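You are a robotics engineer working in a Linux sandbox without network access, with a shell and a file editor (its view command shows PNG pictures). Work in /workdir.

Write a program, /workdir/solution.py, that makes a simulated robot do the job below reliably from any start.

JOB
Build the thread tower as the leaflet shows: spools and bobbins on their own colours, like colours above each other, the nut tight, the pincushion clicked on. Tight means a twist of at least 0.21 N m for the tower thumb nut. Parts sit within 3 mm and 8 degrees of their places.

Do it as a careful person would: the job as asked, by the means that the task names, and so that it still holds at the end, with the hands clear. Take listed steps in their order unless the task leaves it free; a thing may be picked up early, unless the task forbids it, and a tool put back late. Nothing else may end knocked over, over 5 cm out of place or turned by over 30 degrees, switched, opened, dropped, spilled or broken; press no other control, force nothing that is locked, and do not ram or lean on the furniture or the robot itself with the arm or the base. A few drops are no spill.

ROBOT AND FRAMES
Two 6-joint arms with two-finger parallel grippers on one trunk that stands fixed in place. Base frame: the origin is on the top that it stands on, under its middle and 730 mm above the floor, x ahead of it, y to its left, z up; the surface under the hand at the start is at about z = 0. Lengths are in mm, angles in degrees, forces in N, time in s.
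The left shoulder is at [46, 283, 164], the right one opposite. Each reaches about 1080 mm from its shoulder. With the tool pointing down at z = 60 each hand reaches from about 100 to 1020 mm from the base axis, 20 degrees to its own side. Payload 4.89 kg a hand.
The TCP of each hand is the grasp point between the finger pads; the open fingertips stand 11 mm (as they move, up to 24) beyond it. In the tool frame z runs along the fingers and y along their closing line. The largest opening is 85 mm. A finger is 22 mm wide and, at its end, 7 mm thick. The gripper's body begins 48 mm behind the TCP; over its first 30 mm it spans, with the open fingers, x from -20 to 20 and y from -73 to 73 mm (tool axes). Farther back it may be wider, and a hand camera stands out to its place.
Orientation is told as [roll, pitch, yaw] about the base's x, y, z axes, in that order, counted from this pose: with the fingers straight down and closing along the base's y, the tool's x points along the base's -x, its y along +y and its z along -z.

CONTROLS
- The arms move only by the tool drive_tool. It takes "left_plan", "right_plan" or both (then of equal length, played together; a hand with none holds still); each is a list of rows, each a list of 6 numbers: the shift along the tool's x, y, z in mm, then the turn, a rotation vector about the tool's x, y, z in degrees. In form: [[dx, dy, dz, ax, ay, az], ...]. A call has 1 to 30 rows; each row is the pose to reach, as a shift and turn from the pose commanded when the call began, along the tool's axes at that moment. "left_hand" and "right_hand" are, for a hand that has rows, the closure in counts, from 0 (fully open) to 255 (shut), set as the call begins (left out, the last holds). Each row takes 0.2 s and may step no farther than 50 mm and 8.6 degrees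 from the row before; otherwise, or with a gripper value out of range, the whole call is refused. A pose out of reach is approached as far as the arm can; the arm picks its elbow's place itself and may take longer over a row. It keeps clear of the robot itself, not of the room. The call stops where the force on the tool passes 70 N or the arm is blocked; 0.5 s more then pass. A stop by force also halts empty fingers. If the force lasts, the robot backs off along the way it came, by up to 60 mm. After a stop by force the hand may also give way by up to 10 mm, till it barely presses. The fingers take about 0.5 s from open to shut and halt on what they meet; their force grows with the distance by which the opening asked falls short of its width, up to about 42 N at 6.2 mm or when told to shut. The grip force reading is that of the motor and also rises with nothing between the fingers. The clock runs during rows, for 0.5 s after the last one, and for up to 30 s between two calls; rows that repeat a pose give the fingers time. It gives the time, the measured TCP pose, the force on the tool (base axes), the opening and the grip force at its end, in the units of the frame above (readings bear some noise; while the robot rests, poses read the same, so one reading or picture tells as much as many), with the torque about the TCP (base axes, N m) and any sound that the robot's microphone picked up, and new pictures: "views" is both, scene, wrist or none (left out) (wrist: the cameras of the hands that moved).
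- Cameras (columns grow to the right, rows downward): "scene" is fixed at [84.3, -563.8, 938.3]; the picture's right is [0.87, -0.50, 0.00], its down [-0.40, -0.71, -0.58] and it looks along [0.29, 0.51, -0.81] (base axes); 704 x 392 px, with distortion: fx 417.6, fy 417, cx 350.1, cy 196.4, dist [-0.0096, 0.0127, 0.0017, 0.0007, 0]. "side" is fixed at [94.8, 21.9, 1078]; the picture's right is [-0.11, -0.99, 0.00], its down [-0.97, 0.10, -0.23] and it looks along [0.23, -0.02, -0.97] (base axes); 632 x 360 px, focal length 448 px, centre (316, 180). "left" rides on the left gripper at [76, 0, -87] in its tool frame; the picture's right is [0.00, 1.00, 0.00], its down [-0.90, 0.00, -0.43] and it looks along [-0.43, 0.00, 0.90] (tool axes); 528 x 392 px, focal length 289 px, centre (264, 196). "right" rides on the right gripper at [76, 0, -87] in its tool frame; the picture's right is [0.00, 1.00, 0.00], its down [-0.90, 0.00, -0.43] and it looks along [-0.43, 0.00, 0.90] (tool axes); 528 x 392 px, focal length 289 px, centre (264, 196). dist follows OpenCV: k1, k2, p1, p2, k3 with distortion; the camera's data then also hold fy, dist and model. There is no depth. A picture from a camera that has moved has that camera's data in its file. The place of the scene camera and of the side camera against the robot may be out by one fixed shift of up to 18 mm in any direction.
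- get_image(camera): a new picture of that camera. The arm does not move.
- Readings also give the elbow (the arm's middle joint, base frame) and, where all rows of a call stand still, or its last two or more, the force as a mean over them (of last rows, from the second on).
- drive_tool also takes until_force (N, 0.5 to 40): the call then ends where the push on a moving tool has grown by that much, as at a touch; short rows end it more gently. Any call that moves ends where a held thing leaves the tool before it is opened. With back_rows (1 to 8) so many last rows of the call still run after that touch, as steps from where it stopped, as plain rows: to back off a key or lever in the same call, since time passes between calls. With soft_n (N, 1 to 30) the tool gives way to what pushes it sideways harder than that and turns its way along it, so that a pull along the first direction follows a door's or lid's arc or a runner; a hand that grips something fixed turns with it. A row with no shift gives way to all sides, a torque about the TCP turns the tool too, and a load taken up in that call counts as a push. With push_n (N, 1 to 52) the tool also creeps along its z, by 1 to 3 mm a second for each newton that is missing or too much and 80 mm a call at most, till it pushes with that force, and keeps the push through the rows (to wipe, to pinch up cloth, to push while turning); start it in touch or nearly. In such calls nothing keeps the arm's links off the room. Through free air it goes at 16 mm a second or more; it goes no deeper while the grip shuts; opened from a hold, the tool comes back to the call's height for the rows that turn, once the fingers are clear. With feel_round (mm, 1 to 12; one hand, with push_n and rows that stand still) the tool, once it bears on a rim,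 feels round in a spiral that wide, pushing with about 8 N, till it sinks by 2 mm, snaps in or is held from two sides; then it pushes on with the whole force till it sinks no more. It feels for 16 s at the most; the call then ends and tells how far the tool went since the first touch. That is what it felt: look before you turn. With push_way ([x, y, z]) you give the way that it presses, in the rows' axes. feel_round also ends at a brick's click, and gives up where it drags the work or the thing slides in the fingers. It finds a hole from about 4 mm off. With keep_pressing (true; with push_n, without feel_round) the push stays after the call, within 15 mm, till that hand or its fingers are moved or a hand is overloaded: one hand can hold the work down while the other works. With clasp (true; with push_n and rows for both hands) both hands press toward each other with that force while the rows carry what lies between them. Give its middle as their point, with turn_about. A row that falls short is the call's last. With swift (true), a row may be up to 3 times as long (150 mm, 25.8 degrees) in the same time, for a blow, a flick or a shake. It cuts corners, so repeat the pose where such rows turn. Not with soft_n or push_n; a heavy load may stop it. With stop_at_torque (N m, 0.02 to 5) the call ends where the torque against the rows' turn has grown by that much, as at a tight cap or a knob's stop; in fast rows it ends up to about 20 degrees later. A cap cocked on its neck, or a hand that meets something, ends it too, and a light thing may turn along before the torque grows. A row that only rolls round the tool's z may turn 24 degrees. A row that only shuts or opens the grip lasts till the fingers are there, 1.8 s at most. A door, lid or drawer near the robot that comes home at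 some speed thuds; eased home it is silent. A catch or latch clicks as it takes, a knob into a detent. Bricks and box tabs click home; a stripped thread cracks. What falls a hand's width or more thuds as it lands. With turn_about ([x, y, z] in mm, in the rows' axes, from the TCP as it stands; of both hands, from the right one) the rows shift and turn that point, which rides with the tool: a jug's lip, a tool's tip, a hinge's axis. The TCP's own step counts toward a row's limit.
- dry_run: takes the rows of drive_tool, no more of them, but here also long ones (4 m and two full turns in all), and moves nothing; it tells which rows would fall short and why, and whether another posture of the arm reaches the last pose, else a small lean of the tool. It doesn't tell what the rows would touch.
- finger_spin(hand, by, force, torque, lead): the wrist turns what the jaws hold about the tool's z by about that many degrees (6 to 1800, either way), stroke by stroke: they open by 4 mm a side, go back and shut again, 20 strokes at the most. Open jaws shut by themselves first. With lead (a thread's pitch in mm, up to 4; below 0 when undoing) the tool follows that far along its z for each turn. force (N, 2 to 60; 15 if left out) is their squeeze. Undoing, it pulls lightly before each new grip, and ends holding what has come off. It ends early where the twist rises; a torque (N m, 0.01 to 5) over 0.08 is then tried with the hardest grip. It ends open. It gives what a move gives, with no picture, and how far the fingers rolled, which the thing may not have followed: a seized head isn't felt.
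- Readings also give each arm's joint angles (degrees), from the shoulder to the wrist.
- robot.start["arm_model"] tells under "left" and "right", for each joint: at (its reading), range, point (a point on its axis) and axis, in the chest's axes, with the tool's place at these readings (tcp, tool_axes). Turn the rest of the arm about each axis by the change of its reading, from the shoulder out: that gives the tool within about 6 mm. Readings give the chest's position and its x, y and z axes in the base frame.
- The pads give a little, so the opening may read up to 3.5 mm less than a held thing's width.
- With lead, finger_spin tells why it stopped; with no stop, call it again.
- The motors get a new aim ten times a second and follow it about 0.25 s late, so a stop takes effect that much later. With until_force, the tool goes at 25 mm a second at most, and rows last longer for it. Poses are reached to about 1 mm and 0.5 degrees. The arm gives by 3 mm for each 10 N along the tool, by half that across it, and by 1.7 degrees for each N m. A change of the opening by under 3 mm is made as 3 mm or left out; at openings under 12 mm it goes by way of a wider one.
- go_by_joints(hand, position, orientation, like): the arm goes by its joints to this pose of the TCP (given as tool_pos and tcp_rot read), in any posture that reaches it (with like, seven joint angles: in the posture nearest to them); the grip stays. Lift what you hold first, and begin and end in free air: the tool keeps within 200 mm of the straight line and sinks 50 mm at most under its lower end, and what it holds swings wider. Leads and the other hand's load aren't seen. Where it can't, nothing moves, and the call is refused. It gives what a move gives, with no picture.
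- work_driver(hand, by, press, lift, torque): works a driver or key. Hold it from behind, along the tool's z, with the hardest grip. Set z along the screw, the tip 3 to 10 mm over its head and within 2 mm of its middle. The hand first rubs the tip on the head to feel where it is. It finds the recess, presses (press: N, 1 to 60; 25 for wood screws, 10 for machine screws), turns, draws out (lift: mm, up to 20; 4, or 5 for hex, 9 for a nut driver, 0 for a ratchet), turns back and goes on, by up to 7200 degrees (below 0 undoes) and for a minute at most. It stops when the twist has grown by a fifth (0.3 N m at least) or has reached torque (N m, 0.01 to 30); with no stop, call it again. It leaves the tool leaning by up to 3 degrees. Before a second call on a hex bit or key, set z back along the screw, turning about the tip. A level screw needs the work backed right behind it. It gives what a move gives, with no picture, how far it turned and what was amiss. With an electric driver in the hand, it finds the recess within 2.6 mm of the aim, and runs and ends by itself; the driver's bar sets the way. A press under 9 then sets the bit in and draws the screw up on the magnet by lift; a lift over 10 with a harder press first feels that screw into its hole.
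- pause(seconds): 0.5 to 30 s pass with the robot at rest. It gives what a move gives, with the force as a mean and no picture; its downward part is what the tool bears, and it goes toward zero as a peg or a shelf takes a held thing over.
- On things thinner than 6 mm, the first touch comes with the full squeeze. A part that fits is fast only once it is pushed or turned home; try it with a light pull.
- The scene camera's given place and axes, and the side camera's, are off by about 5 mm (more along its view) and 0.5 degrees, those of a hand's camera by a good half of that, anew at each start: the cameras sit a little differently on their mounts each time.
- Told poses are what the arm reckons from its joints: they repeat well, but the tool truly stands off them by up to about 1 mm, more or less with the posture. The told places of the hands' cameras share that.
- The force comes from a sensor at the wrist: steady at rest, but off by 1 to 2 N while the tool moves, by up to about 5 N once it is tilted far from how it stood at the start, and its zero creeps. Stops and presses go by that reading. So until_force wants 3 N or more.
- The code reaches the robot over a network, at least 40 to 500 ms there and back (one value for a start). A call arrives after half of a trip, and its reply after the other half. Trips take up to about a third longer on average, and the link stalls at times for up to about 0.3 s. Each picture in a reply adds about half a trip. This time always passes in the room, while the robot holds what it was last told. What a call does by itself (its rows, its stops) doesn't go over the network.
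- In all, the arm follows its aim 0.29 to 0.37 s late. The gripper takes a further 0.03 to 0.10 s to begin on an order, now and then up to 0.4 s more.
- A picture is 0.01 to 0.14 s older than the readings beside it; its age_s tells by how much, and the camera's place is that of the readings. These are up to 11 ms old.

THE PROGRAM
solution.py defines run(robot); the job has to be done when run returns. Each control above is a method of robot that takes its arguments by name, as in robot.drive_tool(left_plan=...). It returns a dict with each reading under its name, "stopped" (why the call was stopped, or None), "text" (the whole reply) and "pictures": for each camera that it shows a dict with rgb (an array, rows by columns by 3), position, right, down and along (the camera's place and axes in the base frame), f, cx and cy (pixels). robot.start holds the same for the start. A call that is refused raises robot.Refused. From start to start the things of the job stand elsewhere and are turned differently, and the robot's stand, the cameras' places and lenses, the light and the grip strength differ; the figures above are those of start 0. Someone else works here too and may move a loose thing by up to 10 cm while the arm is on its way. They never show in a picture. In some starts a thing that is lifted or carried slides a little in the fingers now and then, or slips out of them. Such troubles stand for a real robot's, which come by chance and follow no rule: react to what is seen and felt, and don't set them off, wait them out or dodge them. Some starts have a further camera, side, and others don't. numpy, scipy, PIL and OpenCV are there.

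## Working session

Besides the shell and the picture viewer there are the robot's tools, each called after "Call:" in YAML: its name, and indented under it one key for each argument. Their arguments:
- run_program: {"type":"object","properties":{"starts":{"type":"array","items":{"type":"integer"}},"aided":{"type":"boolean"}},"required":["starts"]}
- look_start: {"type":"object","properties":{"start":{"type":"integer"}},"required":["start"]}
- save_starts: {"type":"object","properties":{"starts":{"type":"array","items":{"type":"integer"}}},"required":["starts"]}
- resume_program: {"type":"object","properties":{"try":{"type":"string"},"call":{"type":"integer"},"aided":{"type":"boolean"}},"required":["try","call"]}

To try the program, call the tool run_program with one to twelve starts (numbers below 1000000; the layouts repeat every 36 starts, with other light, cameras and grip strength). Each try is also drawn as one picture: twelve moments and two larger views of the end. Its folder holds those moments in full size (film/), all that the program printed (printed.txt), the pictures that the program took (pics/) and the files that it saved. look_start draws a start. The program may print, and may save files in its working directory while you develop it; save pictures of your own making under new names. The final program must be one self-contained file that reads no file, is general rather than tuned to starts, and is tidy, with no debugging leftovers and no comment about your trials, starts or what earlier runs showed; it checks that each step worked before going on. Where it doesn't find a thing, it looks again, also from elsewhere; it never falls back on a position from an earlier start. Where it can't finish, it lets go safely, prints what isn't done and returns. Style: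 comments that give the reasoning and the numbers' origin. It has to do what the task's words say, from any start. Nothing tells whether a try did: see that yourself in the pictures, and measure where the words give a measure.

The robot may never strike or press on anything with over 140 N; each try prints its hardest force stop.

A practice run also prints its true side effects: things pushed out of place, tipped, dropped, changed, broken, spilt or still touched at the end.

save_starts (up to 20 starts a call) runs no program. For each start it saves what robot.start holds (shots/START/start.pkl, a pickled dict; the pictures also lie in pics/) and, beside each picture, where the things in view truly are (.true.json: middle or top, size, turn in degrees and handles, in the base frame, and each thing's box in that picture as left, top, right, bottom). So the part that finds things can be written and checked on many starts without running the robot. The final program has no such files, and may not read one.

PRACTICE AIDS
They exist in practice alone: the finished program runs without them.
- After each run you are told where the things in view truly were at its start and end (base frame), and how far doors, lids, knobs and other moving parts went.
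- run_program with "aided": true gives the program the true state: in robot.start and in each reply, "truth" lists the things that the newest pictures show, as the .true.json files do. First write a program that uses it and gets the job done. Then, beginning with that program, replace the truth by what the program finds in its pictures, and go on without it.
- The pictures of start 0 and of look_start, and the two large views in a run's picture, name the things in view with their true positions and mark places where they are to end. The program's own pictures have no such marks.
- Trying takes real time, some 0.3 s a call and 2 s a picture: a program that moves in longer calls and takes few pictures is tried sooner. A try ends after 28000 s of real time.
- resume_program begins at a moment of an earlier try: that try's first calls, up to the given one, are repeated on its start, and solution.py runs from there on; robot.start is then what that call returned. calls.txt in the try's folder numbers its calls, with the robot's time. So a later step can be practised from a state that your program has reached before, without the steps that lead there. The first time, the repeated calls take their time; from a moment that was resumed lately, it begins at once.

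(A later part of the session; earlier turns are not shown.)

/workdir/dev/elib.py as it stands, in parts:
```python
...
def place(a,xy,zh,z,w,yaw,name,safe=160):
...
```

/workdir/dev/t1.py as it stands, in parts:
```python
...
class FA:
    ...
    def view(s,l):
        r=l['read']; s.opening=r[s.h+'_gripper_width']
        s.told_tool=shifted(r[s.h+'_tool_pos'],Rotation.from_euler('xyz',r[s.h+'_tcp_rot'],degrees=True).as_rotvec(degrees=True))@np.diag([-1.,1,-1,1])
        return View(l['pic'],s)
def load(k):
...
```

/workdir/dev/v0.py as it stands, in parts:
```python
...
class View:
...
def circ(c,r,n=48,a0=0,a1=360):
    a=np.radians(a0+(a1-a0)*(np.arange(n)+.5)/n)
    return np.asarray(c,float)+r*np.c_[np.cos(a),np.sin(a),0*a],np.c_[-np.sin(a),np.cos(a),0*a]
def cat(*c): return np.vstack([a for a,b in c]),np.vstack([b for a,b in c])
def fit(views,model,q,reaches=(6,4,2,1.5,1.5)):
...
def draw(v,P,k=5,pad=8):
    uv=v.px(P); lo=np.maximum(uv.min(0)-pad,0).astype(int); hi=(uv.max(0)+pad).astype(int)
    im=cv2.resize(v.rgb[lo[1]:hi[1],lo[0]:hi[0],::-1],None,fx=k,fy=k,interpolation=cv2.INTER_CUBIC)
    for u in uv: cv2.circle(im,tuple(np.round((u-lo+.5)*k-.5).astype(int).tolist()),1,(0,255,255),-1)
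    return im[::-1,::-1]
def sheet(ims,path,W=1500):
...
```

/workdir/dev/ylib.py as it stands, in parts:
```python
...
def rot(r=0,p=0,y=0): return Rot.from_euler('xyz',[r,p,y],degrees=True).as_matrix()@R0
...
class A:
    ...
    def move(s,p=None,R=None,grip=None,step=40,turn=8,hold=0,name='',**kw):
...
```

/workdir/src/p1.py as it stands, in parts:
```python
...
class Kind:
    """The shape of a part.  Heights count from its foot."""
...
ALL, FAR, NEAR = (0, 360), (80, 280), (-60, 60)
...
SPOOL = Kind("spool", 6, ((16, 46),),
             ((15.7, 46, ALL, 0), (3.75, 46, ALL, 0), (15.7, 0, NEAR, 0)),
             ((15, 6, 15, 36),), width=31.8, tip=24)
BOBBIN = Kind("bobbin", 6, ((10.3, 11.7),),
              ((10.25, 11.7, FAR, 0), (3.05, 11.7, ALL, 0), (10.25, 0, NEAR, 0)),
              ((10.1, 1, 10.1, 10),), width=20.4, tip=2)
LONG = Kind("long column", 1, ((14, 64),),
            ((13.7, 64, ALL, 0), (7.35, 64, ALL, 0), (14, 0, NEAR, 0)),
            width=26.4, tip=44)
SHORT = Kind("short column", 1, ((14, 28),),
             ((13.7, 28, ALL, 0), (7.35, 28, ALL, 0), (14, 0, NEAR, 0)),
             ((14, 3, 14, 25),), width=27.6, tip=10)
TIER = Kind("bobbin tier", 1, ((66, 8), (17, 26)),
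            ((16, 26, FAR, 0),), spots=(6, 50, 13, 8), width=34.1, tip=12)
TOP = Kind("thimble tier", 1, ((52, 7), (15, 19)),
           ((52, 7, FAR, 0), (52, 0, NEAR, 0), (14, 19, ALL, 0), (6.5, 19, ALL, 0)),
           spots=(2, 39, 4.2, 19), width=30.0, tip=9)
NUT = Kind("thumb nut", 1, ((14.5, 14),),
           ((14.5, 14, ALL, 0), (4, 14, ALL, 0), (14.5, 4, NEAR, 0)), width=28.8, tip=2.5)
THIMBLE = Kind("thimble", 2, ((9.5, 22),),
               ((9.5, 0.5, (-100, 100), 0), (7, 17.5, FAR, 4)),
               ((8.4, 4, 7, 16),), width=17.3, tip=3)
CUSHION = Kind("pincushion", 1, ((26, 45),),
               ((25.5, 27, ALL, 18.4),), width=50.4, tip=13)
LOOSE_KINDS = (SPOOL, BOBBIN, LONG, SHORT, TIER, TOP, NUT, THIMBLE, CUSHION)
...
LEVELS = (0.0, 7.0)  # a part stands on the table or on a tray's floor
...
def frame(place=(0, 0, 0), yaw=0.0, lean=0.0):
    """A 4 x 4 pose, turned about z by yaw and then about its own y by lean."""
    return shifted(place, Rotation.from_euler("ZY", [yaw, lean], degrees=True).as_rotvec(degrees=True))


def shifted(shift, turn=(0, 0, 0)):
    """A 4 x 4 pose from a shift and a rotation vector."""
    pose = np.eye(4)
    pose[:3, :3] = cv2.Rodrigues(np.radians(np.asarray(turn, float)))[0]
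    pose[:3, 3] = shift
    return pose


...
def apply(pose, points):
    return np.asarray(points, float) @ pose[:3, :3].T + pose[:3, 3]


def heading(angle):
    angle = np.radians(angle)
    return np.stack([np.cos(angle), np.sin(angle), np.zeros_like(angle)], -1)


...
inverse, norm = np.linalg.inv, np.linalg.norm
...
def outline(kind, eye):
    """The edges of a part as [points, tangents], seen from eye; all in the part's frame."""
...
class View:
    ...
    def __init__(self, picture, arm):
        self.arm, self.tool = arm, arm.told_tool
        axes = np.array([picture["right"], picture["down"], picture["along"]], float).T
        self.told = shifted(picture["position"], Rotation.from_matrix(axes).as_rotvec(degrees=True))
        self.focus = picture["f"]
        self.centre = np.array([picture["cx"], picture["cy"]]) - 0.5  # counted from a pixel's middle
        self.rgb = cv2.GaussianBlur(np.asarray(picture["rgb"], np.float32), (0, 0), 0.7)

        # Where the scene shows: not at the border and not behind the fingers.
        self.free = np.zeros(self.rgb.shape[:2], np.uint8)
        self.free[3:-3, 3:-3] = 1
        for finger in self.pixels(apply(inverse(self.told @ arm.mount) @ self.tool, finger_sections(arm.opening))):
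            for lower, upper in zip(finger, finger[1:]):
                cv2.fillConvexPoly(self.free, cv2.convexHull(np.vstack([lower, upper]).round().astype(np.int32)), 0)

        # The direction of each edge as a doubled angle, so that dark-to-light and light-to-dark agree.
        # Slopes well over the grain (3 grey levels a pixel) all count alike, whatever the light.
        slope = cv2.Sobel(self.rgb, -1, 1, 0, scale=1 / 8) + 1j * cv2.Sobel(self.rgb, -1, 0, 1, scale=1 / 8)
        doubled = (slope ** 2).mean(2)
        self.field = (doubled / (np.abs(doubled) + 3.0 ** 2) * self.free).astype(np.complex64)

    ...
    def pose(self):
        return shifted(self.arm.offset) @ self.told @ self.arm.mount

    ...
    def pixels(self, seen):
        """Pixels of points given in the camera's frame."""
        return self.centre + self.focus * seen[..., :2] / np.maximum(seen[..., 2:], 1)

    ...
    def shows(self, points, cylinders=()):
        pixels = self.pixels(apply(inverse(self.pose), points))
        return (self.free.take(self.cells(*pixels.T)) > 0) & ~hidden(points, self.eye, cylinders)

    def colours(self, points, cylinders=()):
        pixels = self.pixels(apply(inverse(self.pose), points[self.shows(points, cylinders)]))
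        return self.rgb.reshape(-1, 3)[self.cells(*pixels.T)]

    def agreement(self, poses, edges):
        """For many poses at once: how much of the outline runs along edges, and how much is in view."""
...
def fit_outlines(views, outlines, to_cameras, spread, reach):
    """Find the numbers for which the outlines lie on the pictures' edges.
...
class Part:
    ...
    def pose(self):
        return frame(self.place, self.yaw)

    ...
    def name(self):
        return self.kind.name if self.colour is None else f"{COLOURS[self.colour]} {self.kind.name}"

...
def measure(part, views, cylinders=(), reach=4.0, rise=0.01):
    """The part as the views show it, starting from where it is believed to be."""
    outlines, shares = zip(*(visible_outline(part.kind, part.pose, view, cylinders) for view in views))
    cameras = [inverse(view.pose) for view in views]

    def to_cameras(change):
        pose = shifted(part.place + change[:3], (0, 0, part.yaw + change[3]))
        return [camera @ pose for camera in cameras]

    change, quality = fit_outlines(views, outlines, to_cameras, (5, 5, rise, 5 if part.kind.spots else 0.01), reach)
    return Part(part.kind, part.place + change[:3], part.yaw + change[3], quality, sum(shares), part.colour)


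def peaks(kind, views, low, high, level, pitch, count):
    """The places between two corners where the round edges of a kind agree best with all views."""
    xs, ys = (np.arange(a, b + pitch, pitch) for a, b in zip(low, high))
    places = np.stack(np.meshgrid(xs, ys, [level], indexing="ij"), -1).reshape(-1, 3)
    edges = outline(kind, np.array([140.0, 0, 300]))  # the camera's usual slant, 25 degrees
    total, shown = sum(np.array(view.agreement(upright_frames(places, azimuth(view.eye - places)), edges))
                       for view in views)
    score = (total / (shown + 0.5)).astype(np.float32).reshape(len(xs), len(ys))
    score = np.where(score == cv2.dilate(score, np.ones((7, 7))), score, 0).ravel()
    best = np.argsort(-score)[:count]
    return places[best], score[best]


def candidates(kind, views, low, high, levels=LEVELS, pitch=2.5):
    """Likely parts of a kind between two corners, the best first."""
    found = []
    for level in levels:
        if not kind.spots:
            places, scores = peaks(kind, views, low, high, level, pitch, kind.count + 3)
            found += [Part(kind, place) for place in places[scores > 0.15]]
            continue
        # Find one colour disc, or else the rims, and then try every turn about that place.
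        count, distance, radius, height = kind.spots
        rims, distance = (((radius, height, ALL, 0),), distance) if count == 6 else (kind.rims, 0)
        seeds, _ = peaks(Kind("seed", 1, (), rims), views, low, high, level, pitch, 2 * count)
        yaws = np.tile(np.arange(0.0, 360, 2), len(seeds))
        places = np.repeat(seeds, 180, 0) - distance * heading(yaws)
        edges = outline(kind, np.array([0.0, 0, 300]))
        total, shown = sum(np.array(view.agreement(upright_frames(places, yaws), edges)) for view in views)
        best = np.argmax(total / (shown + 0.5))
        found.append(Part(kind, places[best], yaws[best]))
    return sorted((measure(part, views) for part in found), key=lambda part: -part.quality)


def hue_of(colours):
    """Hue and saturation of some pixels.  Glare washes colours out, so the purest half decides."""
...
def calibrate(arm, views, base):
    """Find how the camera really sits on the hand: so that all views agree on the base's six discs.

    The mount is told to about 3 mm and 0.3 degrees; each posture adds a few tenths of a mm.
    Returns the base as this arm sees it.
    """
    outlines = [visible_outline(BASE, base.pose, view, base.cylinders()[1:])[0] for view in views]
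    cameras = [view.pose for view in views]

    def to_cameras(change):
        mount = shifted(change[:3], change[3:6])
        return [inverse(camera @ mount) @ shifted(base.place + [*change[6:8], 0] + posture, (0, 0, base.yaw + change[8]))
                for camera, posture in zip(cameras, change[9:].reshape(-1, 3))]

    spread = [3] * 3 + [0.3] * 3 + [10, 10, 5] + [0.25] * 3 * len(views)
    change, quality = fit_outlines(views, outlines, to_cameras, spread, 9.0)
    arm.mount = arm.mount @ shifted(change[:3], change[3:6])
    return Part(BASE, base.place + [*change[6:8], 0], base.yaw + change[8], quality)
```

```bash
cd /workdir && cat > dev/t2.py <<'E'
from t1 import *
for k in (1,3,5,10,11,12,14,16):
    o,T=load(k); print('start',k)
    for h,s in(('left',1),('right',-1)):
        a,b,V=o[h]; V=V[4:8]; t=time.time()
        y=sorted([b.place[1]+s*60,b.place[1]+s*480])
        C=[]
        for kind in LOOSE_KINDS:
            C+=candidates(kind,V,(120,y[0]),(600,y[1]))
        C.sort(key=lambda p:-p.quality*p.shown/(p.shown+.5))
        S=[b]
        for c in C:
            if all(norm((c.place-p.place)[:2])>.8*(c.kind.radius+p.kind.radius) for p in S): S.append(c)
        print(' ',h,round(time.time()-t,1),' '.join('%s:%.2f/%.1f'%(c.kind.name[:9].replace(' ','_'),c.quality,c.shown) for c in S[1:(20 if s>0 else 10)]))
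        e=[]
        for c in S[1:16 if s>0 else 6]:
            d=[np.r_[c.place[:2]-t['centre'][:2],c.place[2]-t['foot_top_z'][0]] for t in T]; i=np.argmin([norm(x[:2]) for x in d])
            if norm(d[i])>2: e.append((c.kind.name,T[i]['name'],d[i]))
        print('     ',e)
E
cd dev && python3 t2.py
```

```text
start 1
  left 3.3 bobbin:0.90/4.0 bobbin:0.89/4.0 short_col:0.88/4.0 long_colu:0.89/3.2 bobbin:0.89/3.0 spool:0.87/3.3 bobbin:0.85/4.0 bobbin:0.84/4.0 bobbin:0.86/3.0 spool:0.82/4.0 spool:0.82/4.0 spool:0.79/4.0 spool:0.77/4.0 spool:0.75/4.0 bobbin:0.33/3.0 spool:0.33/2.1 long_colu:0.33/2.0
      [('bobbin', 'short column', array([-81.32,  -1.57,  -0.  ]))]
  right 3.3 bobbin_ti:0.93/3.9 thumb_nut:0.87/3.5 pincushio:0.79/4.0 thimble_t:0.77/3.3 pincushio:0.48/4.0 long_colu:0.40/3.7 bobbin:0.34/4.0 spool:0.28/2.1 spool:0.26/3.3
      [('thumb nut', 'bobbin tier', array([-131.62,  -12.36,    0.  ])), ('pincushion', 'bobbin tier', array([-16.91, 152.37,   0.  ])), ('thimble tier', 'bobbin tier', array([-136.76,  135.41,   -0.  ])), ('pincushion', 'bobbin tier', array([125.35, -17.34,  -7.  ]))]
start 3
  left 2.9 bobbin:0.91/4.0 spool:0.89/4.0 long_colu:0.87/4.0 short_col:0.87/3.3 bobbin:0.88/3.0 bobbin:0.84/4.0 spool:0.84/4.0 bobbin:0.87/3.0 bobbin:0.84/4.0 spool:0.83/3.4 spool:0.80/4.0 spool:0.80/3.4 bobbin:0.80/3.0 spool:0.77/4.0 bobbin:0.32/3.0 pincushio:0.34/2.0 bobbin:0.33/1.3 bobbin:0.27/4.0
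      [('bobbin', 'short column', array([-41.76,  -2.79,   0.  ]))]
  right 3.0 bobbin_ti:0.96/4.0 thumb_nut:0.86/3.0 pincushio:0.75/4.0 thimble_t:0.75/3.0 pincushio:0.51/3.3 long_colu:0.43/4.0 bobbin:0.41/2.9 spool:0.37/3.7 long_colu:0.33/3.9
      [('thumb nut', 'bobbin tier', array([-130.66,   37.32,   -0.  ])), ('pincushion', 'bobbin tier', array([ 50.56, 146.37,   0.  ])), ('thimble tier', 'bobbin tier', array([-136.97,  135.31,    0.  ])), ('pincushion', 'bobbin tier', array([133.28, -91.77,  -7.  ]))]
start 5
  left 3.1 bobbin:0.83/4.0 short_col:0.83/3.9 spool:0.80/4.0 spool:0.80/4.0 long_colu:0.81/3.6 bobbin:0.79/4.0 bobbin:0.79/3.9 spool:0.78/4.0 bobbin:0.77/4.0 spool:0.76/4.0 spool:0.75/4.0 spool:0.74/4.0 bobbin:0.75/3.0 bobbin:0.73/3.0 bobbin:0.33/4.0 long_colu:0.33/2.0 bobbin:0.28/3.2 long_colu:0.31/1.7 bobbin:0.31/1.1
      [('bobbin', 'matching bobbin', array([ 13.18, -42.09,  -0.  ]))]
  right 3.1 bobbin_ti:0.87/3.9 thumb_nut:0.78/3.0 thimble_t:0.75/3.3 pincushio:0.72/2.9 pincushio:0.47/3.1 long_colu:0.40/4.0 pincushio:0.40/3.7 bobbin:0.35/3.8 spool:0.29/3.6
      [('thumb nut', 'bobbin tier', array([-167.02,   14.05,    0.  ])), ('thimble tier', 'bobbin tier', array([-137.26,  137.93,    0.  ])), ('pincushion', 'bobbin tier', array([-137.4 ,  -46.59,    0.  ])), ('pincushion', 'bobbin tier', array([ 116.09, -104.09,    0.  ]))]
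start 10
  left 3.1 bobbin:0.91/4.0 bobbin:0.89/4.0 long_colu:0.90/3.7 spool:0.87/4.0 short_col:0.86/4.0 bobbin:0.88/3.1 bobbin:0.87/3.0 bobbin:0.84/3.9 bobbin:0.86/3.2 spool:0.85/3.5 spool:0.83/4.0 spool:0.82/4.0 spool:0.82/3.4 spool:0.80/4.0 bobbin:0.36/4.0 bobbin:0.27/3.0
      [('bobbin', 'matching bobbin', array([ 22.62, -40.57,   0.  ]))]
  right 3.1 bobbin_ti:0.89/3.9 thumb_nut:0.83/4.0 pincushio:0.78/4.0 thimble_t:0.73/3.3 thimble:0.52/3.0 pincushio:0.43/2.9 long_colu:0.39/3.9 pincushio:0.39/3.1 long_colu:0.28/3.6
      [('thumb nut', 'bobbin tier', array([-105.89,   -6.6 ,    0.  ])), ('pincushion', 'bobbin tier', array([ -5.45, 111.8 ,   0.  ])), ('thimble tier', 'bobbin tier', array([-136.48,  137.48,    0.  ])), ('thimble', 'bobbin tier', array([-173.  ,   61.88,   -0.  ]))]
start 11
  left 2.9 bobbin:0.89/4.0 bobbin:0.88/4.0 short_col:0.88/3.0 spool:0.85/4.0 bobbin:0.84/4.0 long_colu:0.84/3.7 bobbin:0.85/2.6 spool:0.79/3.8 bobbin:0.79/3.6 spool:0.79/3.6 spool:0.77/3.9 spool:0.79/3.0 bobbin:0.79/3.0 spool:0.74/4.0 bobbin:0.34/2.6 bobbin:0.36/1.4
      [('bobbin', 'short column', array([-82.36,  -2.59,  -0.  ]))]
  right 2.9 bobbin_ti:0.95/4.0 thumb_nut:0.84/3.0 pincushio:0.79/4.0 thimble_t:0.77/3.0 pincushio:0.47/3.0 pincushio:0.44/4.0 bobbin:0.45/2.3 long_colu:0.33/4.0 spool:0.35/2.0
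      [('bobbin tier', 'bobbin tier', array([2.39, 0.87, 0.  ])), ('thumb nut', 'bobbin tier', array([-114.8 ,   12.71,   -0.  ])), ('pincushion', 'bobbin tier', array([ 32.99, 157.64,   0.  ])), ('thimble tier', 'bobbin tier', array([-148.06,  116.5 ,   -0.  ])), ('pincushion', 'bobbin tier', array([ 129.15, -118.24,   -0.  ]))]
start 12
  left 3.0 bobbin:0.86/4.0 short_col:0.81/4.0 spool:0.81/4.0 spool:0.80/4.0 long_colu:0.80/4.0 bobbin:0.79/4.0 bobbin:0.78/4.0 spool:0.76/4.0 bobbin:0.77/3.5 spool:0.74/3.8 bobbin:0.76/3.0 spool:0.72/4.0 spool:0.71/4.0 bobbin:0.72/3.0 bobbin:0.31/3.0 long_colu:0.31/1.9 spool:0.29/2.4 bobbin:0.27/3.8
      [('bobbin', 'matching bobbin', array([-23.02, -88.7 ,  -0.  ]))]
  right 3.0 bobbin_ti:0.92/3.9 thumb_nut:0.85/3.0 pincushio:0.79/4.0 thimble_t:0.78/3.3 pincushio:0.50/3.0 long_colu:0.45/4.0 pincushio:0.45/3.4 long_colu:0.36/3.3 bobbin:0.35/3.0
      [('thumb nut', 'bobbin tier', array([-122.39,   23.69,   -0.  ])), ('pincushion', 'bobbin tier', array([ 36.73, 157.33,   0.  ])), ('thimble tier', 'bobbin tier', array([-80.45, 142.65,  -0.  ])), ('pincushion', 'bobbin tier', array([174.07, -97.99,  -0.  ]))]
start 14
  left 2.9 bobbin:0.95/4.0 bobbin:0.88/4.0 spool:0.88/4.0 spool:0.88/4.0 bobbin:0.90/3.0 bobbin:0.88/3.0 bobbin:0.88/3.0 spool:0.86/3.4 long_colu:0.87/3.1 short_col:0.84/4.0 spool:0.82/4.0 bobbin:0.84/3.0 spool:0.81/4.0 spool:0.80/3.9 bobbin:0.39/3.3 spool:0.33/2.0
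      [('bobbin', 'short column', array([-59.54, -16.62,   0.  ]))]
  right 3.0 bobbin_ti:0.94/4.0 thumb_nut:0.87/3.5 pincushio:0.79/4.0 thimble_t:0.78/3.2 thimble:0.56/3.0 pincushio:0.52/2.8 long_colu:0.45/4.0 pincushio:0.44/3.6 spool:0.31/3.7
      [('thumb nut', 'bobbin tier', array([-117.28,   16.53,   -0.  ])), ('pincushion', 'bobbin tier', array([ 11.51, 143.5 ,   0.  ])), ('thimble tier', 'bobbin tier', array([-133.96,  141.92,    0.  ])), ('thimble', 'bobbin tier', array([-179.79,   24.3 ,   -0.  ]))]
start 16
  left 3.0 bobbin:0.87/4.0 short_col:0.85/4.0 long_colu:0.84/4.0 spool:0.84/4.0 bobbin:0.82/3.9 bobbin:0.83/3.0 spool:0.78/4.0 spool:0.78/4.0 bobbin:0.80/3.0 spool:0.77/4.0 spool:0.77/4.0 bobbin:0.76/4.0 spool:0.75/4.0 bobbin:0.73/3.0 bobbin:0.38/1.8 bobbin:0.32/3.0 long_colu:0.33/1.6
      [('bobbin', 'thread tower base', array([-84.45,  71.82,  -0.  ]))]
  right 3.0 bobbin_ti:0.93/3.9 thumb_nut:0.82/3.0 pincushio:0.76/4.0 thimble_t:0.78/3.3 long_colu:0.44/4.0 pincushio:0.46/3.0 pincushio:0.42/3.5 bobbin:0.41/4.0 long_colu:0.50/0.8
      [('thumb nut', 'bobbin tier', array([-187.81,  -33.87,    0.  ])), ('pincushion', 'bobbin tier', array([ 35.37, 119.16,   0.  ])), ('thimble tier', 'bobbin tier', array([-137.68,  135.33,    0.  ])), ('long column', 'bobbin tier', array([127.11,  -7.49,  -7.  ]))]
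```

```bash
cd /workdir/dev && cat > viz.py <<'E'
import numpy as np, cv2
from v0 import sheet
def overlay(M,view,kind,pose,size=240,cyl=(),gain=1.0,dots=True,raw=None):
    e=M.outline(kind,M.apply(M.inverse(pose),view.eye)); P=M.apply(pose,e[0]); sh=view.shows(P,cyl)
    uv=view.pixels(M.apply(M.inverse(view.pose),P)); c=(uv.min(0)+uv.max(0))/2; h=np.ptp(uv,axis=0).max()*.65+4; k=size/2/h
    A=np.array([[-k,0,size/2+k*c[0]],[0,-k,size/2+k*c[1]]])
    src=view.rgb if raw is None else raw.astype(np.float32)
    im=np.clip(cv2.warpAffine(src,A,(size,size),flags=cv2.INTER_CUBIC)*gain,0,255).astype(np.uint8)[...,::-1].copy()
    if dots:
      for u,s in zip(uv,sh): cv2.circle(im,tuple(np.round(A@np.r_[u,1]).astype(int).tolist()),1,(0,255,255) if s else (0,0,255),-1)
    return im
E
cat > t3.py <<'E'
from t1 import *
import p1 as M
from viz import *
L=pickle.load(open('../runs/003_start0/log.pkl','rb')); F=pickle.load(open('fix0.pkl','rb'))
print([(i,l['name']) for i,l in enumerate(L)])
A={h:FA(h) for h in F}
for h in F: A[h].mount=shifted(F[h][:3],F[h][3:6])
ims=[]
for l in L:
    v=A[l['cam']].view(l)
    p=[310.8,-384.2,7] if l['cam']=='right' else [299,136,7]
    if v.shows(np.array([p],float))[0] and norm(v.eye-p)<330:
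        ims+=[overlay(M,v,THIMBLE,frame(p),gain=1.6,raw=l['pic']['rgb'],size=250)]
sheet(ims,'../tmp/a.png')
E
python3 t3.py
```

```text
[(0, 'base'), (1, 'base'), (2, 'base'), (3, 'base'), (4, 'base'), (5, 'base'), (6, 'base'), (7, 'base'), (8, 'rod'), (9, 'rod'), (10, 'rod'), (11, 'peg'), (12, 'top'), (13, 'top'), (14, 'nut'), (15, 'nut'), (16, 'thimble'), (17, 'thimble'), (18, 'tier'), (19, 'tier'), (20, 'cushion'), (21, 'cushion'), (22, 'base'), (23, 'base'), (24, 'base'), (25, 'base'), (26, 'base'), (27, 'base'), (28, 'base'), (29, 'base'), (30, 'spool'), (31, 'spool'), (32, 'bobbin'), (33, 'bobbin'), (34, 'long'), (35, 'long')]
```

View /workdir/tmp/a.png

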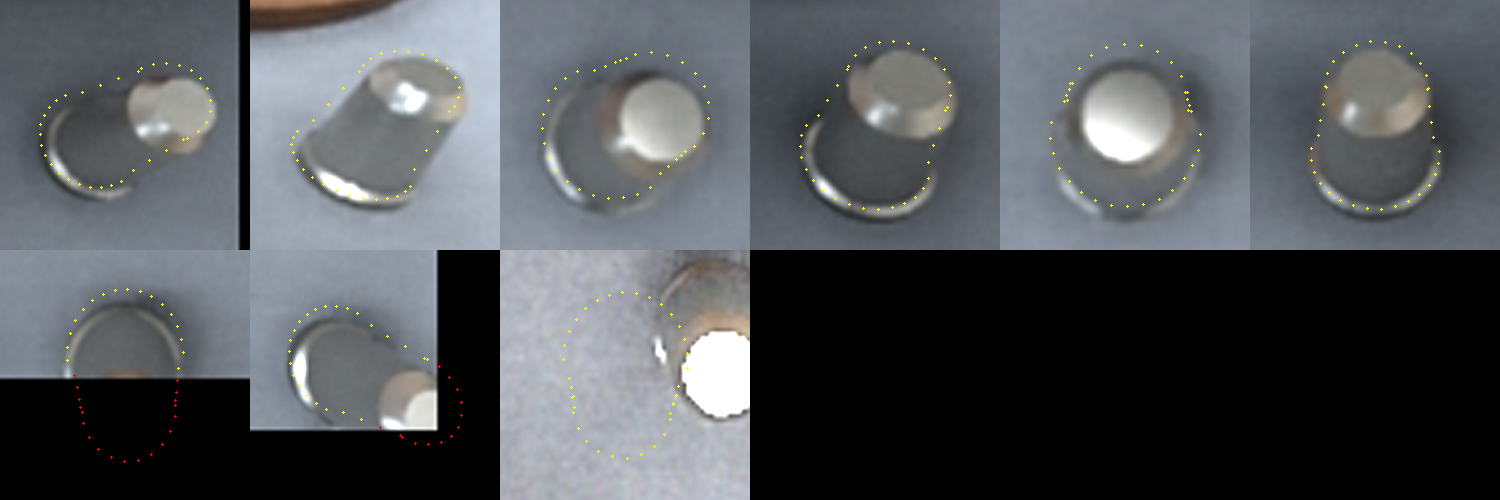

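```bash
cd /workdir/dev && cat > t4.py <<'E'
from v0 import *
L=pickle.load(open('../runs/003_start0/log.pkl','rb')); F=pickle.load(open('fix0.pkl','rb'))
V=[View(l['pic'],F[l['cam']]) for l in L]
def az(v,c): return np.degrees(np.arctan2(v.p[1]-c[1],v.p[0]-c[0]))
def near(v,c,r,w=70): a=az(v,c); return circ(c,r,24,a-w,a+w)
def far(v,c,r,w=80): a=az(v,c)+180; return circ(c,r,24,a-w,a+w)
ims=[]
def go(nm,idx,m,q,re=(3,2,1.5,1.5,1)):
    vs=[V[i] for i in idx]; q,s=fit(vs,m,q,re); print(nm,q,round(s,2))
    for v in vs[:4]: ims.append(draw(v,m(q,v)[0],k=4))
    return q
go('thimble',[14,15,16,17],lambda q,v:cat(circ(q[:3],q[3]),near(v,[q[0],q[1],q[4]],q[5],90),near(v,[q[0],q[1],q[6]],q[7],80),near(v,[q[0],q[1],q[8]],q[9],90)),[309.7,-384.2,29,5.2,25.5,6.9,9,8.6,8,9.5])
sheet(ims,'../tmp/a.png')
E
python3 t4.py; python3 - <<'E'
import pickle,cv2,numpy as np
for k in (1,3,5,10,11,12,14,16):
    L=pickle.load(open(f'/workdir/runs/010_start{k}/log.pkl','rb'))
    for i in (5,14):
        rgb=cv2.GaussianBlur(L[i]['pic']['rgb'].astype(np.float32),(0,0),.7)
        s=cv2.Sobel(rgb,-1,1,0,scale=1/8)+1j*cv2.Sobel(rgb,-1,0,1,scale=1/8)
        m=np.sqrt(np.abs((s**2).mean(2)))
        print(k,i,np.percentile(m,[10,25,50,75,90]).round(2),rgb.mean().round(),end=' | ')
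    print()
E
```

```text
thimble [ 308.58 -384.06   28.53    5.03   25.5     7.01    9.98    8.33    9.41    9.53] 0.82
1 5 [ 0.28  0.58  1.68  4.24 11.38] 111.0 | 1 14 [ 0.28  0.55  1.44  3.49 10.36] 119.0 | 
3 5 [ 0.44  0.8   1.75  3.82 10.55] 107.0 | 3 14 [ 0.37  0.65  1.37  3.37 10.34] 108.0 | 
5 5 [ 0.37  0.7   1.73  4.01 11.14] 105.0 | 5 14 [0.41 0.7  1.33 3.   8.81] 106.0 | 
10 5 [0.4  0.7  1.48 3.42 9.3 ] 85.0 | 10 14 [0.36 0.63 1.27 2.83 7.74] 97.0 | 
11 5 [0.31 0.61 1.57 3.5  8.96] 99.0 | 11 14 [ 0.57  0.93  1.65  3.57 10.86] 104.0 | 
12 5 [0.29 0.57 1.48 3.51 9.49] 96.0 | 12 14 [0.31 0.58 1.32 3.03 9.89] 107.0 | 
14 5 [ 0.56  0.97  1.87  4.15 11.97] 103.0 | 14 14 [0.53 0.89 1.58 3.33 9.65] 105.0 | 
16 5 [ 0.4   0.75  1.85  4.43 11.97] 125.0 | 16 14 [ 0.65  1.08  1.86  3.64 10.46] 126.0 | 
```

View /workdir/tmp/a.png

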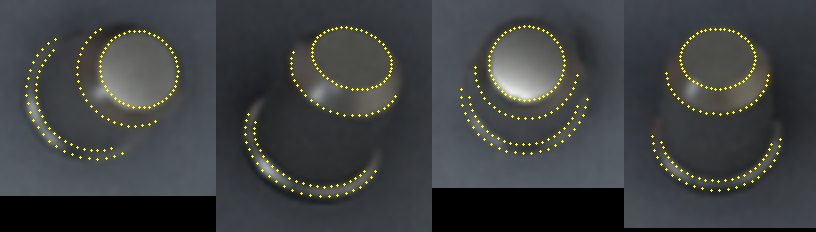

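```bash
cd /workdir && python3 - <<'E'
s=open('src/p1.py').read()
s=s.replace('''               ((9.5, 0.5, (-100, 100), 0), (7, 17.5, FAR, 4)),
               ((8.4, 4, 7, 16),), width''','''               ((5, 21.5, ALL, 0), (7, 18.5, NEAR, 0), (8.2, 3, NEAR, 0), (9.6, 2.4, NEAR, 0)),
               ((8.2, 5, 7.2, 16),), width''').replace("3.0 ** 2","1.5 ** 2").replace("spread = [3] * 3 +","spread = [3, 3, 5] +")
open('src/p1.py','w').write(s)
E
cat > dev/t2.py <<'E'
from t1 import *
for k in (1,3,5,10,11,12,14,16):
    o,T=load(k)
    for h,s in(('left',1),('right',-1)):
        a,b,V=o[h]; V=V[4:8]; t=time.time()
        y=sorted([b.place[1]+s*60,b.place[1]+s*480])
        C=[]
        for kind in LOOSE_KINDS:
            C+=candidates(kind,V,(120,y[0]),(600,y[1]))
        C.sort(key=lambda p:-p.quality*p.shown/(p.shown+.5))
        S=[b]
        for c in C:
            if all(norm((c.place-p.place)[:2])>.8*(c.kind.radius+p.kind.radius) for p in S): S.append(c)
        print(k,h,' '.join('%s:%.2f/%.1f'%(c.kind.name[:9].replace(' ','_'),c.quality,c.shown) for c in (S[13:20] if s>0 else S[1:10])), [round(c.quality,2) for c in C if c.kind is THIMBLE][:4])
E
cd dev && python3 t2.py
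```

```text
1 left spool:0.78/4.0 spool:0.76/4.0 thimble:0.67/3.0 bobbin:0.36/2.0 spool:0.33/2.1 [0.67, 0.44, 0.41, 0.4]
1 right bobbin_ti:0.94/3.9 thumb_nut:0.87/3.5 pincushio:0.79/4.0 thimble_t:0.77/3.3 thimble:0.61/4.0 pincushio:0.50/4.0 long_colu:0.41/3.7 spool:0.28/3.3 spool:0.29/2.2 [0.61, 0.41, 0.38, 0.37]
3 left spool:0.78/4.0 bobbin:0.81/3.0 thimble:0.72/3.0 pincushio:0.38/2.0 bobbin:0.40/1.3 [0.72, 0.47, 0.46, 0.4]
3 right bobbin_ti:0.97/4.0 thumb_nut:0.86/3.0 thimble:0.78/3.0 pincushio:0.75/4.0 thimble_t:0.76/3.0 pincushio:0.52/3.3 long_colu:0.45/4.0 spool:0.41/3.7 long_colu:0.39/3.9 [0.78, 0.44, 0.41, 0.4]
5 left bobbin:0.75/3.0 bobbin:0.74/3.0 bobbin:0.35/4.0 bobbin:0.36/1.1 [0.43, 0.4, 0.4, 0.4]
5 right bobbin_ti:0.88/3.9 thumb_nut:0.79/3.0 thimble_t:0.76/3.3 pincushio:0.73/2.9 thimble:0.57/4.0 pincushio:0.49/3.1 pincushio:0.42/4.0 pincushio:0.42/3.7 spool:0.33/3.6 [0.57, 0.4, 0.4, 0.37]
10 left spool:0.83/4.0 spool:0.83/3.4 bobbin:0.39/4.0 bobbin:0.39/3.2 bobbin:0.36/2.0 bobbin:0.32/3.8 [0.43, 0.42, 0.41, 0.4]
10 right bobbin_ti:0.91/3.9 thumb_nut:0.83/4.0 pincushio:0.78/4.0 thimble_t:0.74/3.3 thimble:0.52/3.0 long_colu:0.45/3.9 pincushio:0.45/2.9 pincushio:0.40/3.2 long_colu:0.28/3.6 [0.52, 0.39, 0.4, 0.38]
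11 left spool:0.79/3.0 spool:0.76/4.0 thimble:0.71/2.9 bobbin:0.39/1.9 [0.71, 0.54, 0.42, 0.42]
11 right bobbin_ti:0.96/4.0 thumb_nut:0.83/3.0 pincushio:0.79/4.0 thimble_t:0.78/3.0 thimble:0.74/2.5 pincushio:0.48/4.0 pincushio:0.49/3.0 long_colu:0.39/4.0 spool:0.39/2.0 [0.74, 0.44, 0.4, 0.39]
12 left spool:0.72/4.0 bobbin:0.72/3.0 thimble:0.58/3.0 bobbin:0.32/3.8 bobbin:0.32/3.8 [0.58, 0.39, 0.39, 0.38]
12 right bobbin_ti:0.93/3.9 thumb_nut:0.85/3.0 pincushio:0.79/4.0 thimble_t:0.78/3.3 thimble:0.73/3.0 pincushio:0.53/3.0 long_colu:0.47/4.0 pincushio:0.46/3.4 long_colu:0.41/3.3 [0.73, 0.42, 0.41, 0.38]
14 left spool:0.82/4.0 spool:0.81/3.9 thimble:0.68/3.3 spool:0.38/2.0 [0.68, 0.52, 0.49, 0.45]
14 right bobbin_ti:0.95/4.0 thumb_nut:0.87/3.5 pincushio:0.80/4.0 thimble:0.80/3.0 thimble_t:0.79/3.2 pincushio:0.55/2.8 long_colu:0.48/4.0 pincushio:0.46/3.6 long_colu:0.37/3.2 [0.8, 0.48, 0.45, 0.44]
16 left spool:0.76/4.0 bobbin:0.74/3.0 thimble:0.62/3.0 bobbin:0.42/1.8 pincushio:0.31/1.8 [0.62, 0.41, 0.39, 0.37]
16 right bobbin_ti:0.94/3.9 thumb_nut:0.83/3.0 thimble_t:0.78/3.3 pincushio:0.76/4.0 thimble:0.68/4.0 pincushio:0.49/3.0 long_colu:0.46/4.0 pincushio:0.43/3.6 spool:0.38/3.6 [0.68, 0.49, 0.41, 0.41]
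```

```bash
cd /workdir/dev && cat > t5.py <<'E'
from t1 import *
import p1 as M
from viz import *
ims=[]; out={}
for k in (1,3,5,10,11,12,14,16):
    o,T=load(k)
    for h,s in(('left',1),('right',-1)):
        a,b,V=o[h]; V=V[4:8]
        y=sorted([b.place[1]+s*130,b.place[1]+s*440])
        K=Kind('x',2,THIMBLE.body,((5.2,21.5,ALL,0),(7,18.5,NEAR,0)),((8.2,5,7.2,16),))
        p,sc=peaks(K,V,(150,y[0]),(480,y[1]),7,1.5,60)
        sat=[hue_of(np.vstack([v.colours(q+6*heading(np.arange(0,360,30))+[0,0,18]) for v in V]))[1] for q in p]
        i=[j for j in range(60) if sat[j]<.3]
        print(k,h,p[i[0]],sc[i[:4]],i[:4],np.array(sat)[i[:4]])
        out[k,h]=p[i[0]]
        ims+=[overlay(M,v,THIMBLE,frame(p[i[0]]),size=120,dots=False,gain=1.3) for v in V]
pickle.dump(out,open('thim.pkl','wb'))
sheet(ims,'../tmp/a.png',W=1440)
E
python3 t5.py
```

```text
1 left [259.5  131.86   7.  ] [0.68 0.16 0.15 0.15] [0, 39, 40, 50] [0.14 0.29 0.28 0.24]
1 right [ 301.5  -329.03    7.  ] [0.72 0.23 0.19 0.15] [0, 12, 20, 30] [0.19 0.28 0.26 0.26]
3 left [235.5  178.85   7.  ] [0.64 0.21 0.16 0.15] [0, 13, 32, 44] [0.17 0.1  0.07 0.26]
3 right [ 189.   -365.65    7.  ] [0.65 0.58 0.33 0.25] [0, 1, 10, 16] [0.09 0.28 0.26 0.17]
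5 left [303.   219.83   7.  ] [0.56 0.16 0.15 0.14] [0, 36, 44, 47] [0.15 0.2  0.29 0.29]
5 right [ 291.  -228.8    7. ] [0.63 0.15 0.15 0.15] [0, 43, 46, 53] [0.13 0.29 0.19 0.27]
10 left [301.5  114.51   7.  ] [0.55 0.18 0.17 0.16] [0, 24, 32, 38] [0.27 0.06 0.18 0.29]
10 right [ 238.5  -319.73    7.  ] [0.7  0.16 0.16 0.16] [0, 31, 32, 33] [0.16 0.3  0.29 0.3 ]
11 left [196.5  195.61   7.  ] [0.7  0.19 0.17 0.17] [0, 22, 33, 34] [0.07 0.17 0.29 0.28]
11 right [ 175.5  -368.61    7.  ] [0.57 0.54 0.35 0.32] [0, 1, 6, 10] [0.15 0.29 0.3  0.22]
12 left [259.5   82.53   7.  ] [0.66] [0] [0.11]
12 right [ 250.5  -476.52    7.  ] [0.58 0.24 0.17 0.14] [1, 11, 20, 36] [0.26 0.28 0.07 0.08]
14 left [282.  116.5   7. ] [0.61 0.17 0.16 0.15] [0, 25, 34, 44] [0.18 0.26 0.29 0.09]
14 right [ 225. -351.    7.] [0.67 0.16 0.15 0.15] [0, 29, 37, 38] [0.18 0.28 0.3  0.07]
16 left [261.   131.97   7.  ] [0.63 0.19 0.18 0.18] [0, 22, 25, 29] [0.08 0.2  0.29 0.24]
16 right [ 307.5  -421.07    7.  ] [0.64 0.6  0.37 0.2 ] [0, 1, 4, 17] [0.08 0.22 0.3  0.26]
```

View /workdir/tmp/a.png

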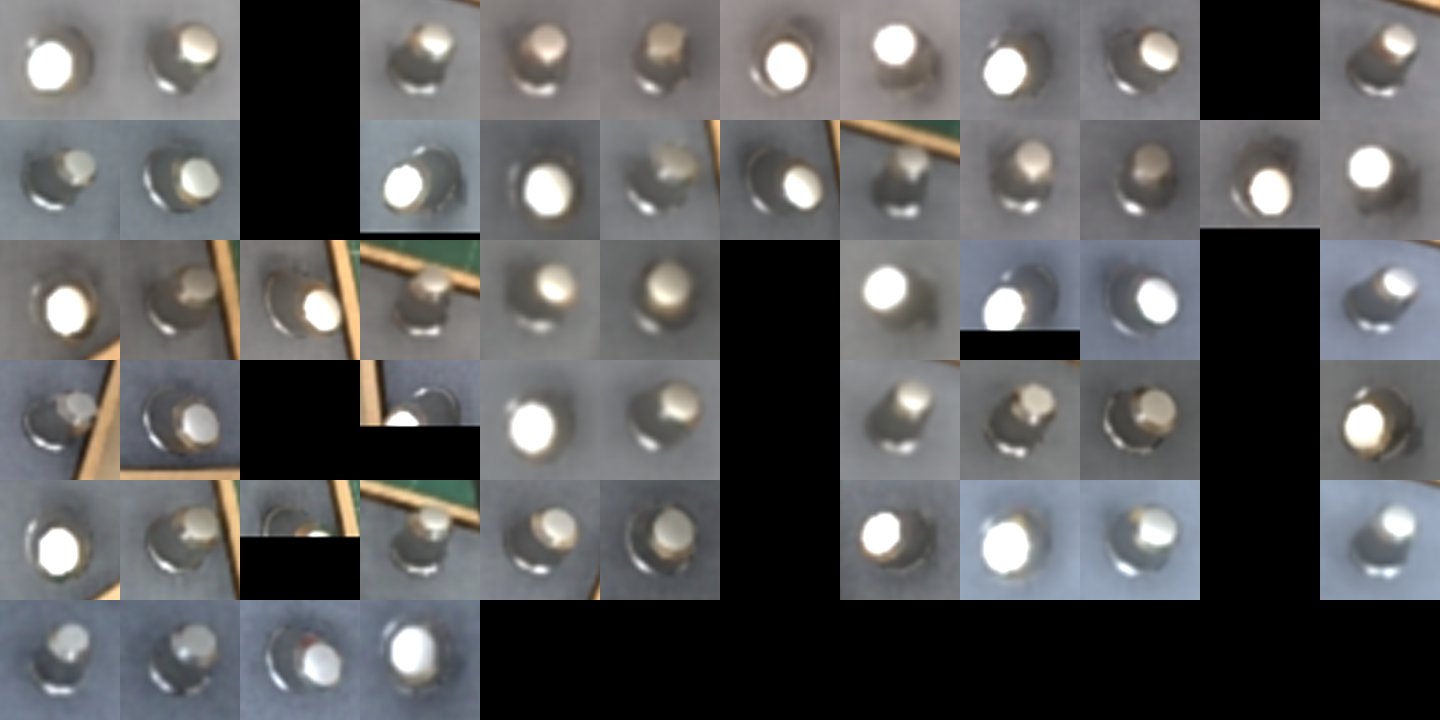

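```bash
cd /workdir && python3 - <<'E'
s=open('src/p1.py').read()
s=s.replace('''((5, 21.5, ALL, 0), (7, 18.5, NEAR, 0), (8.2, 3, NEAR, 0), (9.6, 2.4, NEAR, 0))''','''((5.1, 21.5, ALL, 0), (7, 18.5, NEAR, 0), (9.6, 2.4, NEAR, 0))''')
s=s.replace('''    change, quality = fit_outlines(views, outlines, to_cameras, (5, 5, rise, 5 if part.kind.spots else 0.01), reach)
    return Part(part.kind, part.place + change[:3], part.yaw + change[3], quality, sum(shares), part.colour)''','''    change, quality = fit_outlines(views, outlines, to_cameras, (5, 5, rise, 5 if part.kind.spots else 0.01), reach)
    p = Part(part.kind, part.place + change[:3], part.yaw + change[3], quality, sum(shares), part.colour)
    p.q2 = sum(v.agreement(p.pose[None], o)[0][0] * o.shape[1] for v, o in zip(views, outlines) if o.shape[1]) / (1e-6 + sum(o.shape[1] for o in outlines))
    return p''')
s=s.replace("def peaks(kind, views, low, high, level, pitch, count):","def peaks(kind, views, low, high, level, count, others):")
s=s.replace('''    xs, ys = (np.arange(a, b + pitch''','''    pitch = np.clip(kind.radius / 6, 1.5, 2.5)
    xs, ys = (np.arange(a, b + pitch''')
s=s.replace('''    best = np.argsort(-score)[:count]''','''    for other in others:
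        score[norm((places - other.place)[:, :2], axis=1) < 0.8 * (kind.radius + other.kind.radius)] = 0
    best = np.argsort(-score)[:count]''')
s=s.replace("levels=LEVELS, pitch=2.5):","others=(), levels=LEVELS):").replace("level, pitch, kind.count + 3)","level, kind.count + 3, others)").replace('''Kind("seed", 1, (), rims), views, low, high, level, pitch, 2 * count)''','''Kind("seed", 1, (rims[0][:2],), rims), views, low, high, level, 2 * count, others)''')
open('src/p1.py','w').write(s)
E
cat > dev/t2.py <<'E'
from t1 import *
for k in (1,3,5,10,11,12,14,16):
    o,T=load(k)
    for h,s in(('left',1),('right',-1)):
        a,b,V=o[h]; V=V[4:8]; t=time.time()
        y=sorted([b.place[1]+s*60,b.place[1]+s*480])
        S=[b]; txt=''
        for kind in (TIER,TOP,SPOOL,LONG,SHORT,NUT,BOBBIN,CUSHION,THIMBLE):
            C=candidates(kind,V,(120,y[0]),(600,y[1]),S); ok=[];bad=[]
            for c in C:
              if all(norm((c.place-p.place)[:2])>.8*(c.kind.radius+p.kind.radius) for p in S):
                if c.shown>1.5 and c.quality>(.5 if kind is THIMBLE else .62): S.append(c); ok.append(c)
                elif c.shown>1.5: bad.append(c)
            txt+=' %s'%kind.name[:2]+kind.name[-1]+('[%d %.2f %.2f]'%(len(ok),min(c.quality for c in ok),min(c.q2 for c in ok)) if ok else '')+('(%.2f %.2f)'%(max(c.quality for c in bad),max(c.q2 for c in bad)) if bad else '')
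        print(k,h[0],txt.replace('0.','.'),round(time.time()-t,1))
E
cd dev && python3 t2.py
```

```text
Traceback (most recent call last):
  File "/workdir/dev/t2.py", line 3, in <module>
    o,T=load(k)
        ~~~~^^^
  File "/workdir/dev/t1.py", line 15, in load
    v=a.view(L[o]); b=candidates(BASE,[v],(100,-250),(520,250),(0,))[0]; m=turn_to_orange(b,[v])
                      ~~~~~~~~~~^^^^^^^^^^^^^^^^^^^^^^^^^^^^^^^^^^^^
  File "/workdir/src/p1.py", line 372, in candidates
    seeds, _ = peaks(Kind("seed", 1, (rims[0][:2],), rims), views, low, high, level, 2 * count, others)
               ~~~~~^^^^^^^^^^^^^^^^^^^^^^^^^^^^^^^^^^^^^^^^^^^^^^^^^^^^^^^^^^^^^^^^^^^^^^^^^^^^^^^^^^^
  File "/workdir/src/p1.py", line 356, in peaks
    score[norm((places - other.place)[:, :2], axis=1) < 0.8 * (kind.radius + other.kind.radius)] = 0
                         ^^^^^^^^^^^
AttributeError: 'int' object has no attribute 'place'
```

```bash
cd /workdir/dev && sed -i 's/(520,250),(0,))/(520,250),(),(0,))/' t1.py && python3 t2.py
```

```text
1 l  bor(.28 .29) thr(.29 .29) spl[6 .76 .83](.35 .47) lon[1 .89 .92](.38 .34) shn[1 .88 .94](.45 .55) tht(.50 .64) bon[6 .84 .92](.38 .35) pin(.36 .33) the[1 .68 .67](.40 .31) 4.5
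1 r  bor[1 .94 .94] thr[1 .77 .91] spl(.41 .46) lon(.45 .38) shn(.40 .65) tht[1 .87 .98](.42 .49) bon(.43 .39) pin[1 .79 .89](.50 .59) the[1 .63 .69](.50 .50) 4.0
3 l  bor(.30 .29) thr(.26 .24) spl[6 .78 .85](.40 .39) lon[1 .88 .93](.40 .41) shn[1 .88 .91](.42 .57) tht(.51 .67) bon[6 .80 .93](.37 .32) pin(.38 .37) the[1 .71 .62](.38 .29) 3.8
3 r  bor[1 .96 .95] thr[1 .76 .87] spl(.43 .44) lon(.43 .40) shn(.43 .65) tht[1 .86 .97](.43 .39) bon(.46 .42) pin[1 .75 .82](.52 .54) the[2 .51 .40](.47 .36) 3.8
5 l  bor(.29 .28) thr(.26 .27) spl[6 .76 .83](.35 .37) lon[1 .83 .86](.38 .34) shn[1 .83 .91](.37 .60) tht(.41 .62) bon[6 .74 .90](.36 .33) pin(.38 .37) the[1 .58 .54](.32 .32) 4.2
5 r  bor[1 .88 .90] thr[1 .76 .90] spl(.42 .37) lon(.42 .39) shn(.44 .63) tht[1 .78 .97](.41 .48) bon(.40 .40) pin[1 .73 .81](.49 .53) the[1 .57 .67](.43 .38) 3.8
10 l  bor(.24 .25) thr(.31 .26) spl[6 .83 .83](.40 .42) lon[1 .90 .93](.35 .29) shn[1 .86 .93](.43 .53) tht(.41 .55) bon[6 .83 .94](.40 .30) pin(.38 .34) the[1 .65 .53](.44 .33) 4.0
10 r  bor[1 .92 .91] thr[1 .74 .91] spl(.38 .49) lon(.42 .41) shn(.40 .62) tht[1 .83 .97](.41 .44) bon(.39 .46) pin[1 .78 .91](.45 .60) the[1 .57 .71](.43 .38) 3.8
11 l  bor thr(.26 .29) spl[6 .76 .84](.39 .45) lon[1 .84 .89](.35 .40) shn[1 .89 .95](.32 .58) tht(.37 .64) bon[6 .79 .95](.43 .47) pin(.36 .35) the[1 .73 .72](.36 .27) 3.8
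11 r  bor[1 .96 .94] thr[1 .78 .86] spl(.46 .37) lon(.43 .35) shn(.45 .59) tht[1 .84 .96](.44 .35) bon(.47 .45) pin[1 .79 .87](.49 .48) the[1 .69 .59](.47 .40) 3.9
12 l  bor(.29 .31) thr(.27 .27) spl[6 .72 .82](.34 .35) lon[1 .80 .90](.35 .33) shn[1 .82 .89](.37 .57) tht(.39 .67) bon[6 .72 .89](.36 .42) pin(.33 .34) the[1 .62 .75](.39 .33) 4.1
12 r  bor[1 .93 .92] thr[1 .78 .89] spl(.44 .41) lon(.48 .43) shn(.44 .62) tht[1 .85 .96](.44 .33) bon(.44 .36) pin[1 .79 .88](.53 .54) the[1 .73 .59](.46 .42) 4.1
14 l  bor(.36 .25) thr(.32 .22) spl[6 .81 .85](.40 .35) lon[1 .87 .89](.43 .33) shn[1 .85 .88](.40 .50) tht(.48 .59) bon[6 .84 .86](.43 .33) pin(.39 .35) the[2 .53 .44](.48 .35) 4.2
14 r  bor[1 .95 .93] thr[1 .79 .89] spl(.43 .43) lon(.48 .45) shn(.43 .61) tht[1 .86 .97](.43 .33) bon(.46 .41) pin[1 .80 .90](.55 .58) the[1 .81 .70](.49 .38) 3.8
16 l  bor(.29 .27) thr(.29 .31) spl[6 .76 .82](.34 .46) lon[1 .85 .89](.37 .34) shn[1 .85 .94](.41 .58) tht(.44 .66) bon[6 .74 .77](.42 .39) pin(.32 .39) the[1 .60 .64](.39 .34) 3.8
16 r  bor[1 .94 .93] thr[1 .78 .90] spl(.43 .44) lon(.47 .45) shn(.40 .53) tht[1 .83 .95](.42 .39) bon(.46 .30) pin[1 .76 .89](.49 .48) the[1 .72 .57](.48 .36) 3.8
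```

```bash
cd /workdir && cat > dev/e10.py <<'E'
def run(robot):
    l=A(robot,'left'); r=A(robot,'right')
    r.move([330,-300,160])
    rng=np.random.default_rng(0); out=[]
    for i in range(260):
        p=np.array([rng.uniform(110,260),rng.uniform(-500,-250),32]); yaw=rng.uniform(-120,150); lean=rng.choice([0,0,-15,15,-30,30])
        rows=[]
        for q in (p+[0,0,100],p+[0,0,50],p):
            rows.append([*map(float,r.cR.T@(q-r.cp)),*map(float,Rot.from_matrix(r.cR.T@rot(0,lean,yaw)).as_rotvec(degrees=True))])
        L=robot.dry_run(right_plan=rows)
        out.append((p,yaw,lean,L))
    pickle.dump((out,robot.start['arm_model']),open('log.pkl','wb')); print(' '*1500)
E
cat dev/ylib.py dev/e10.py > solution.py
```

```text
(no output)
```

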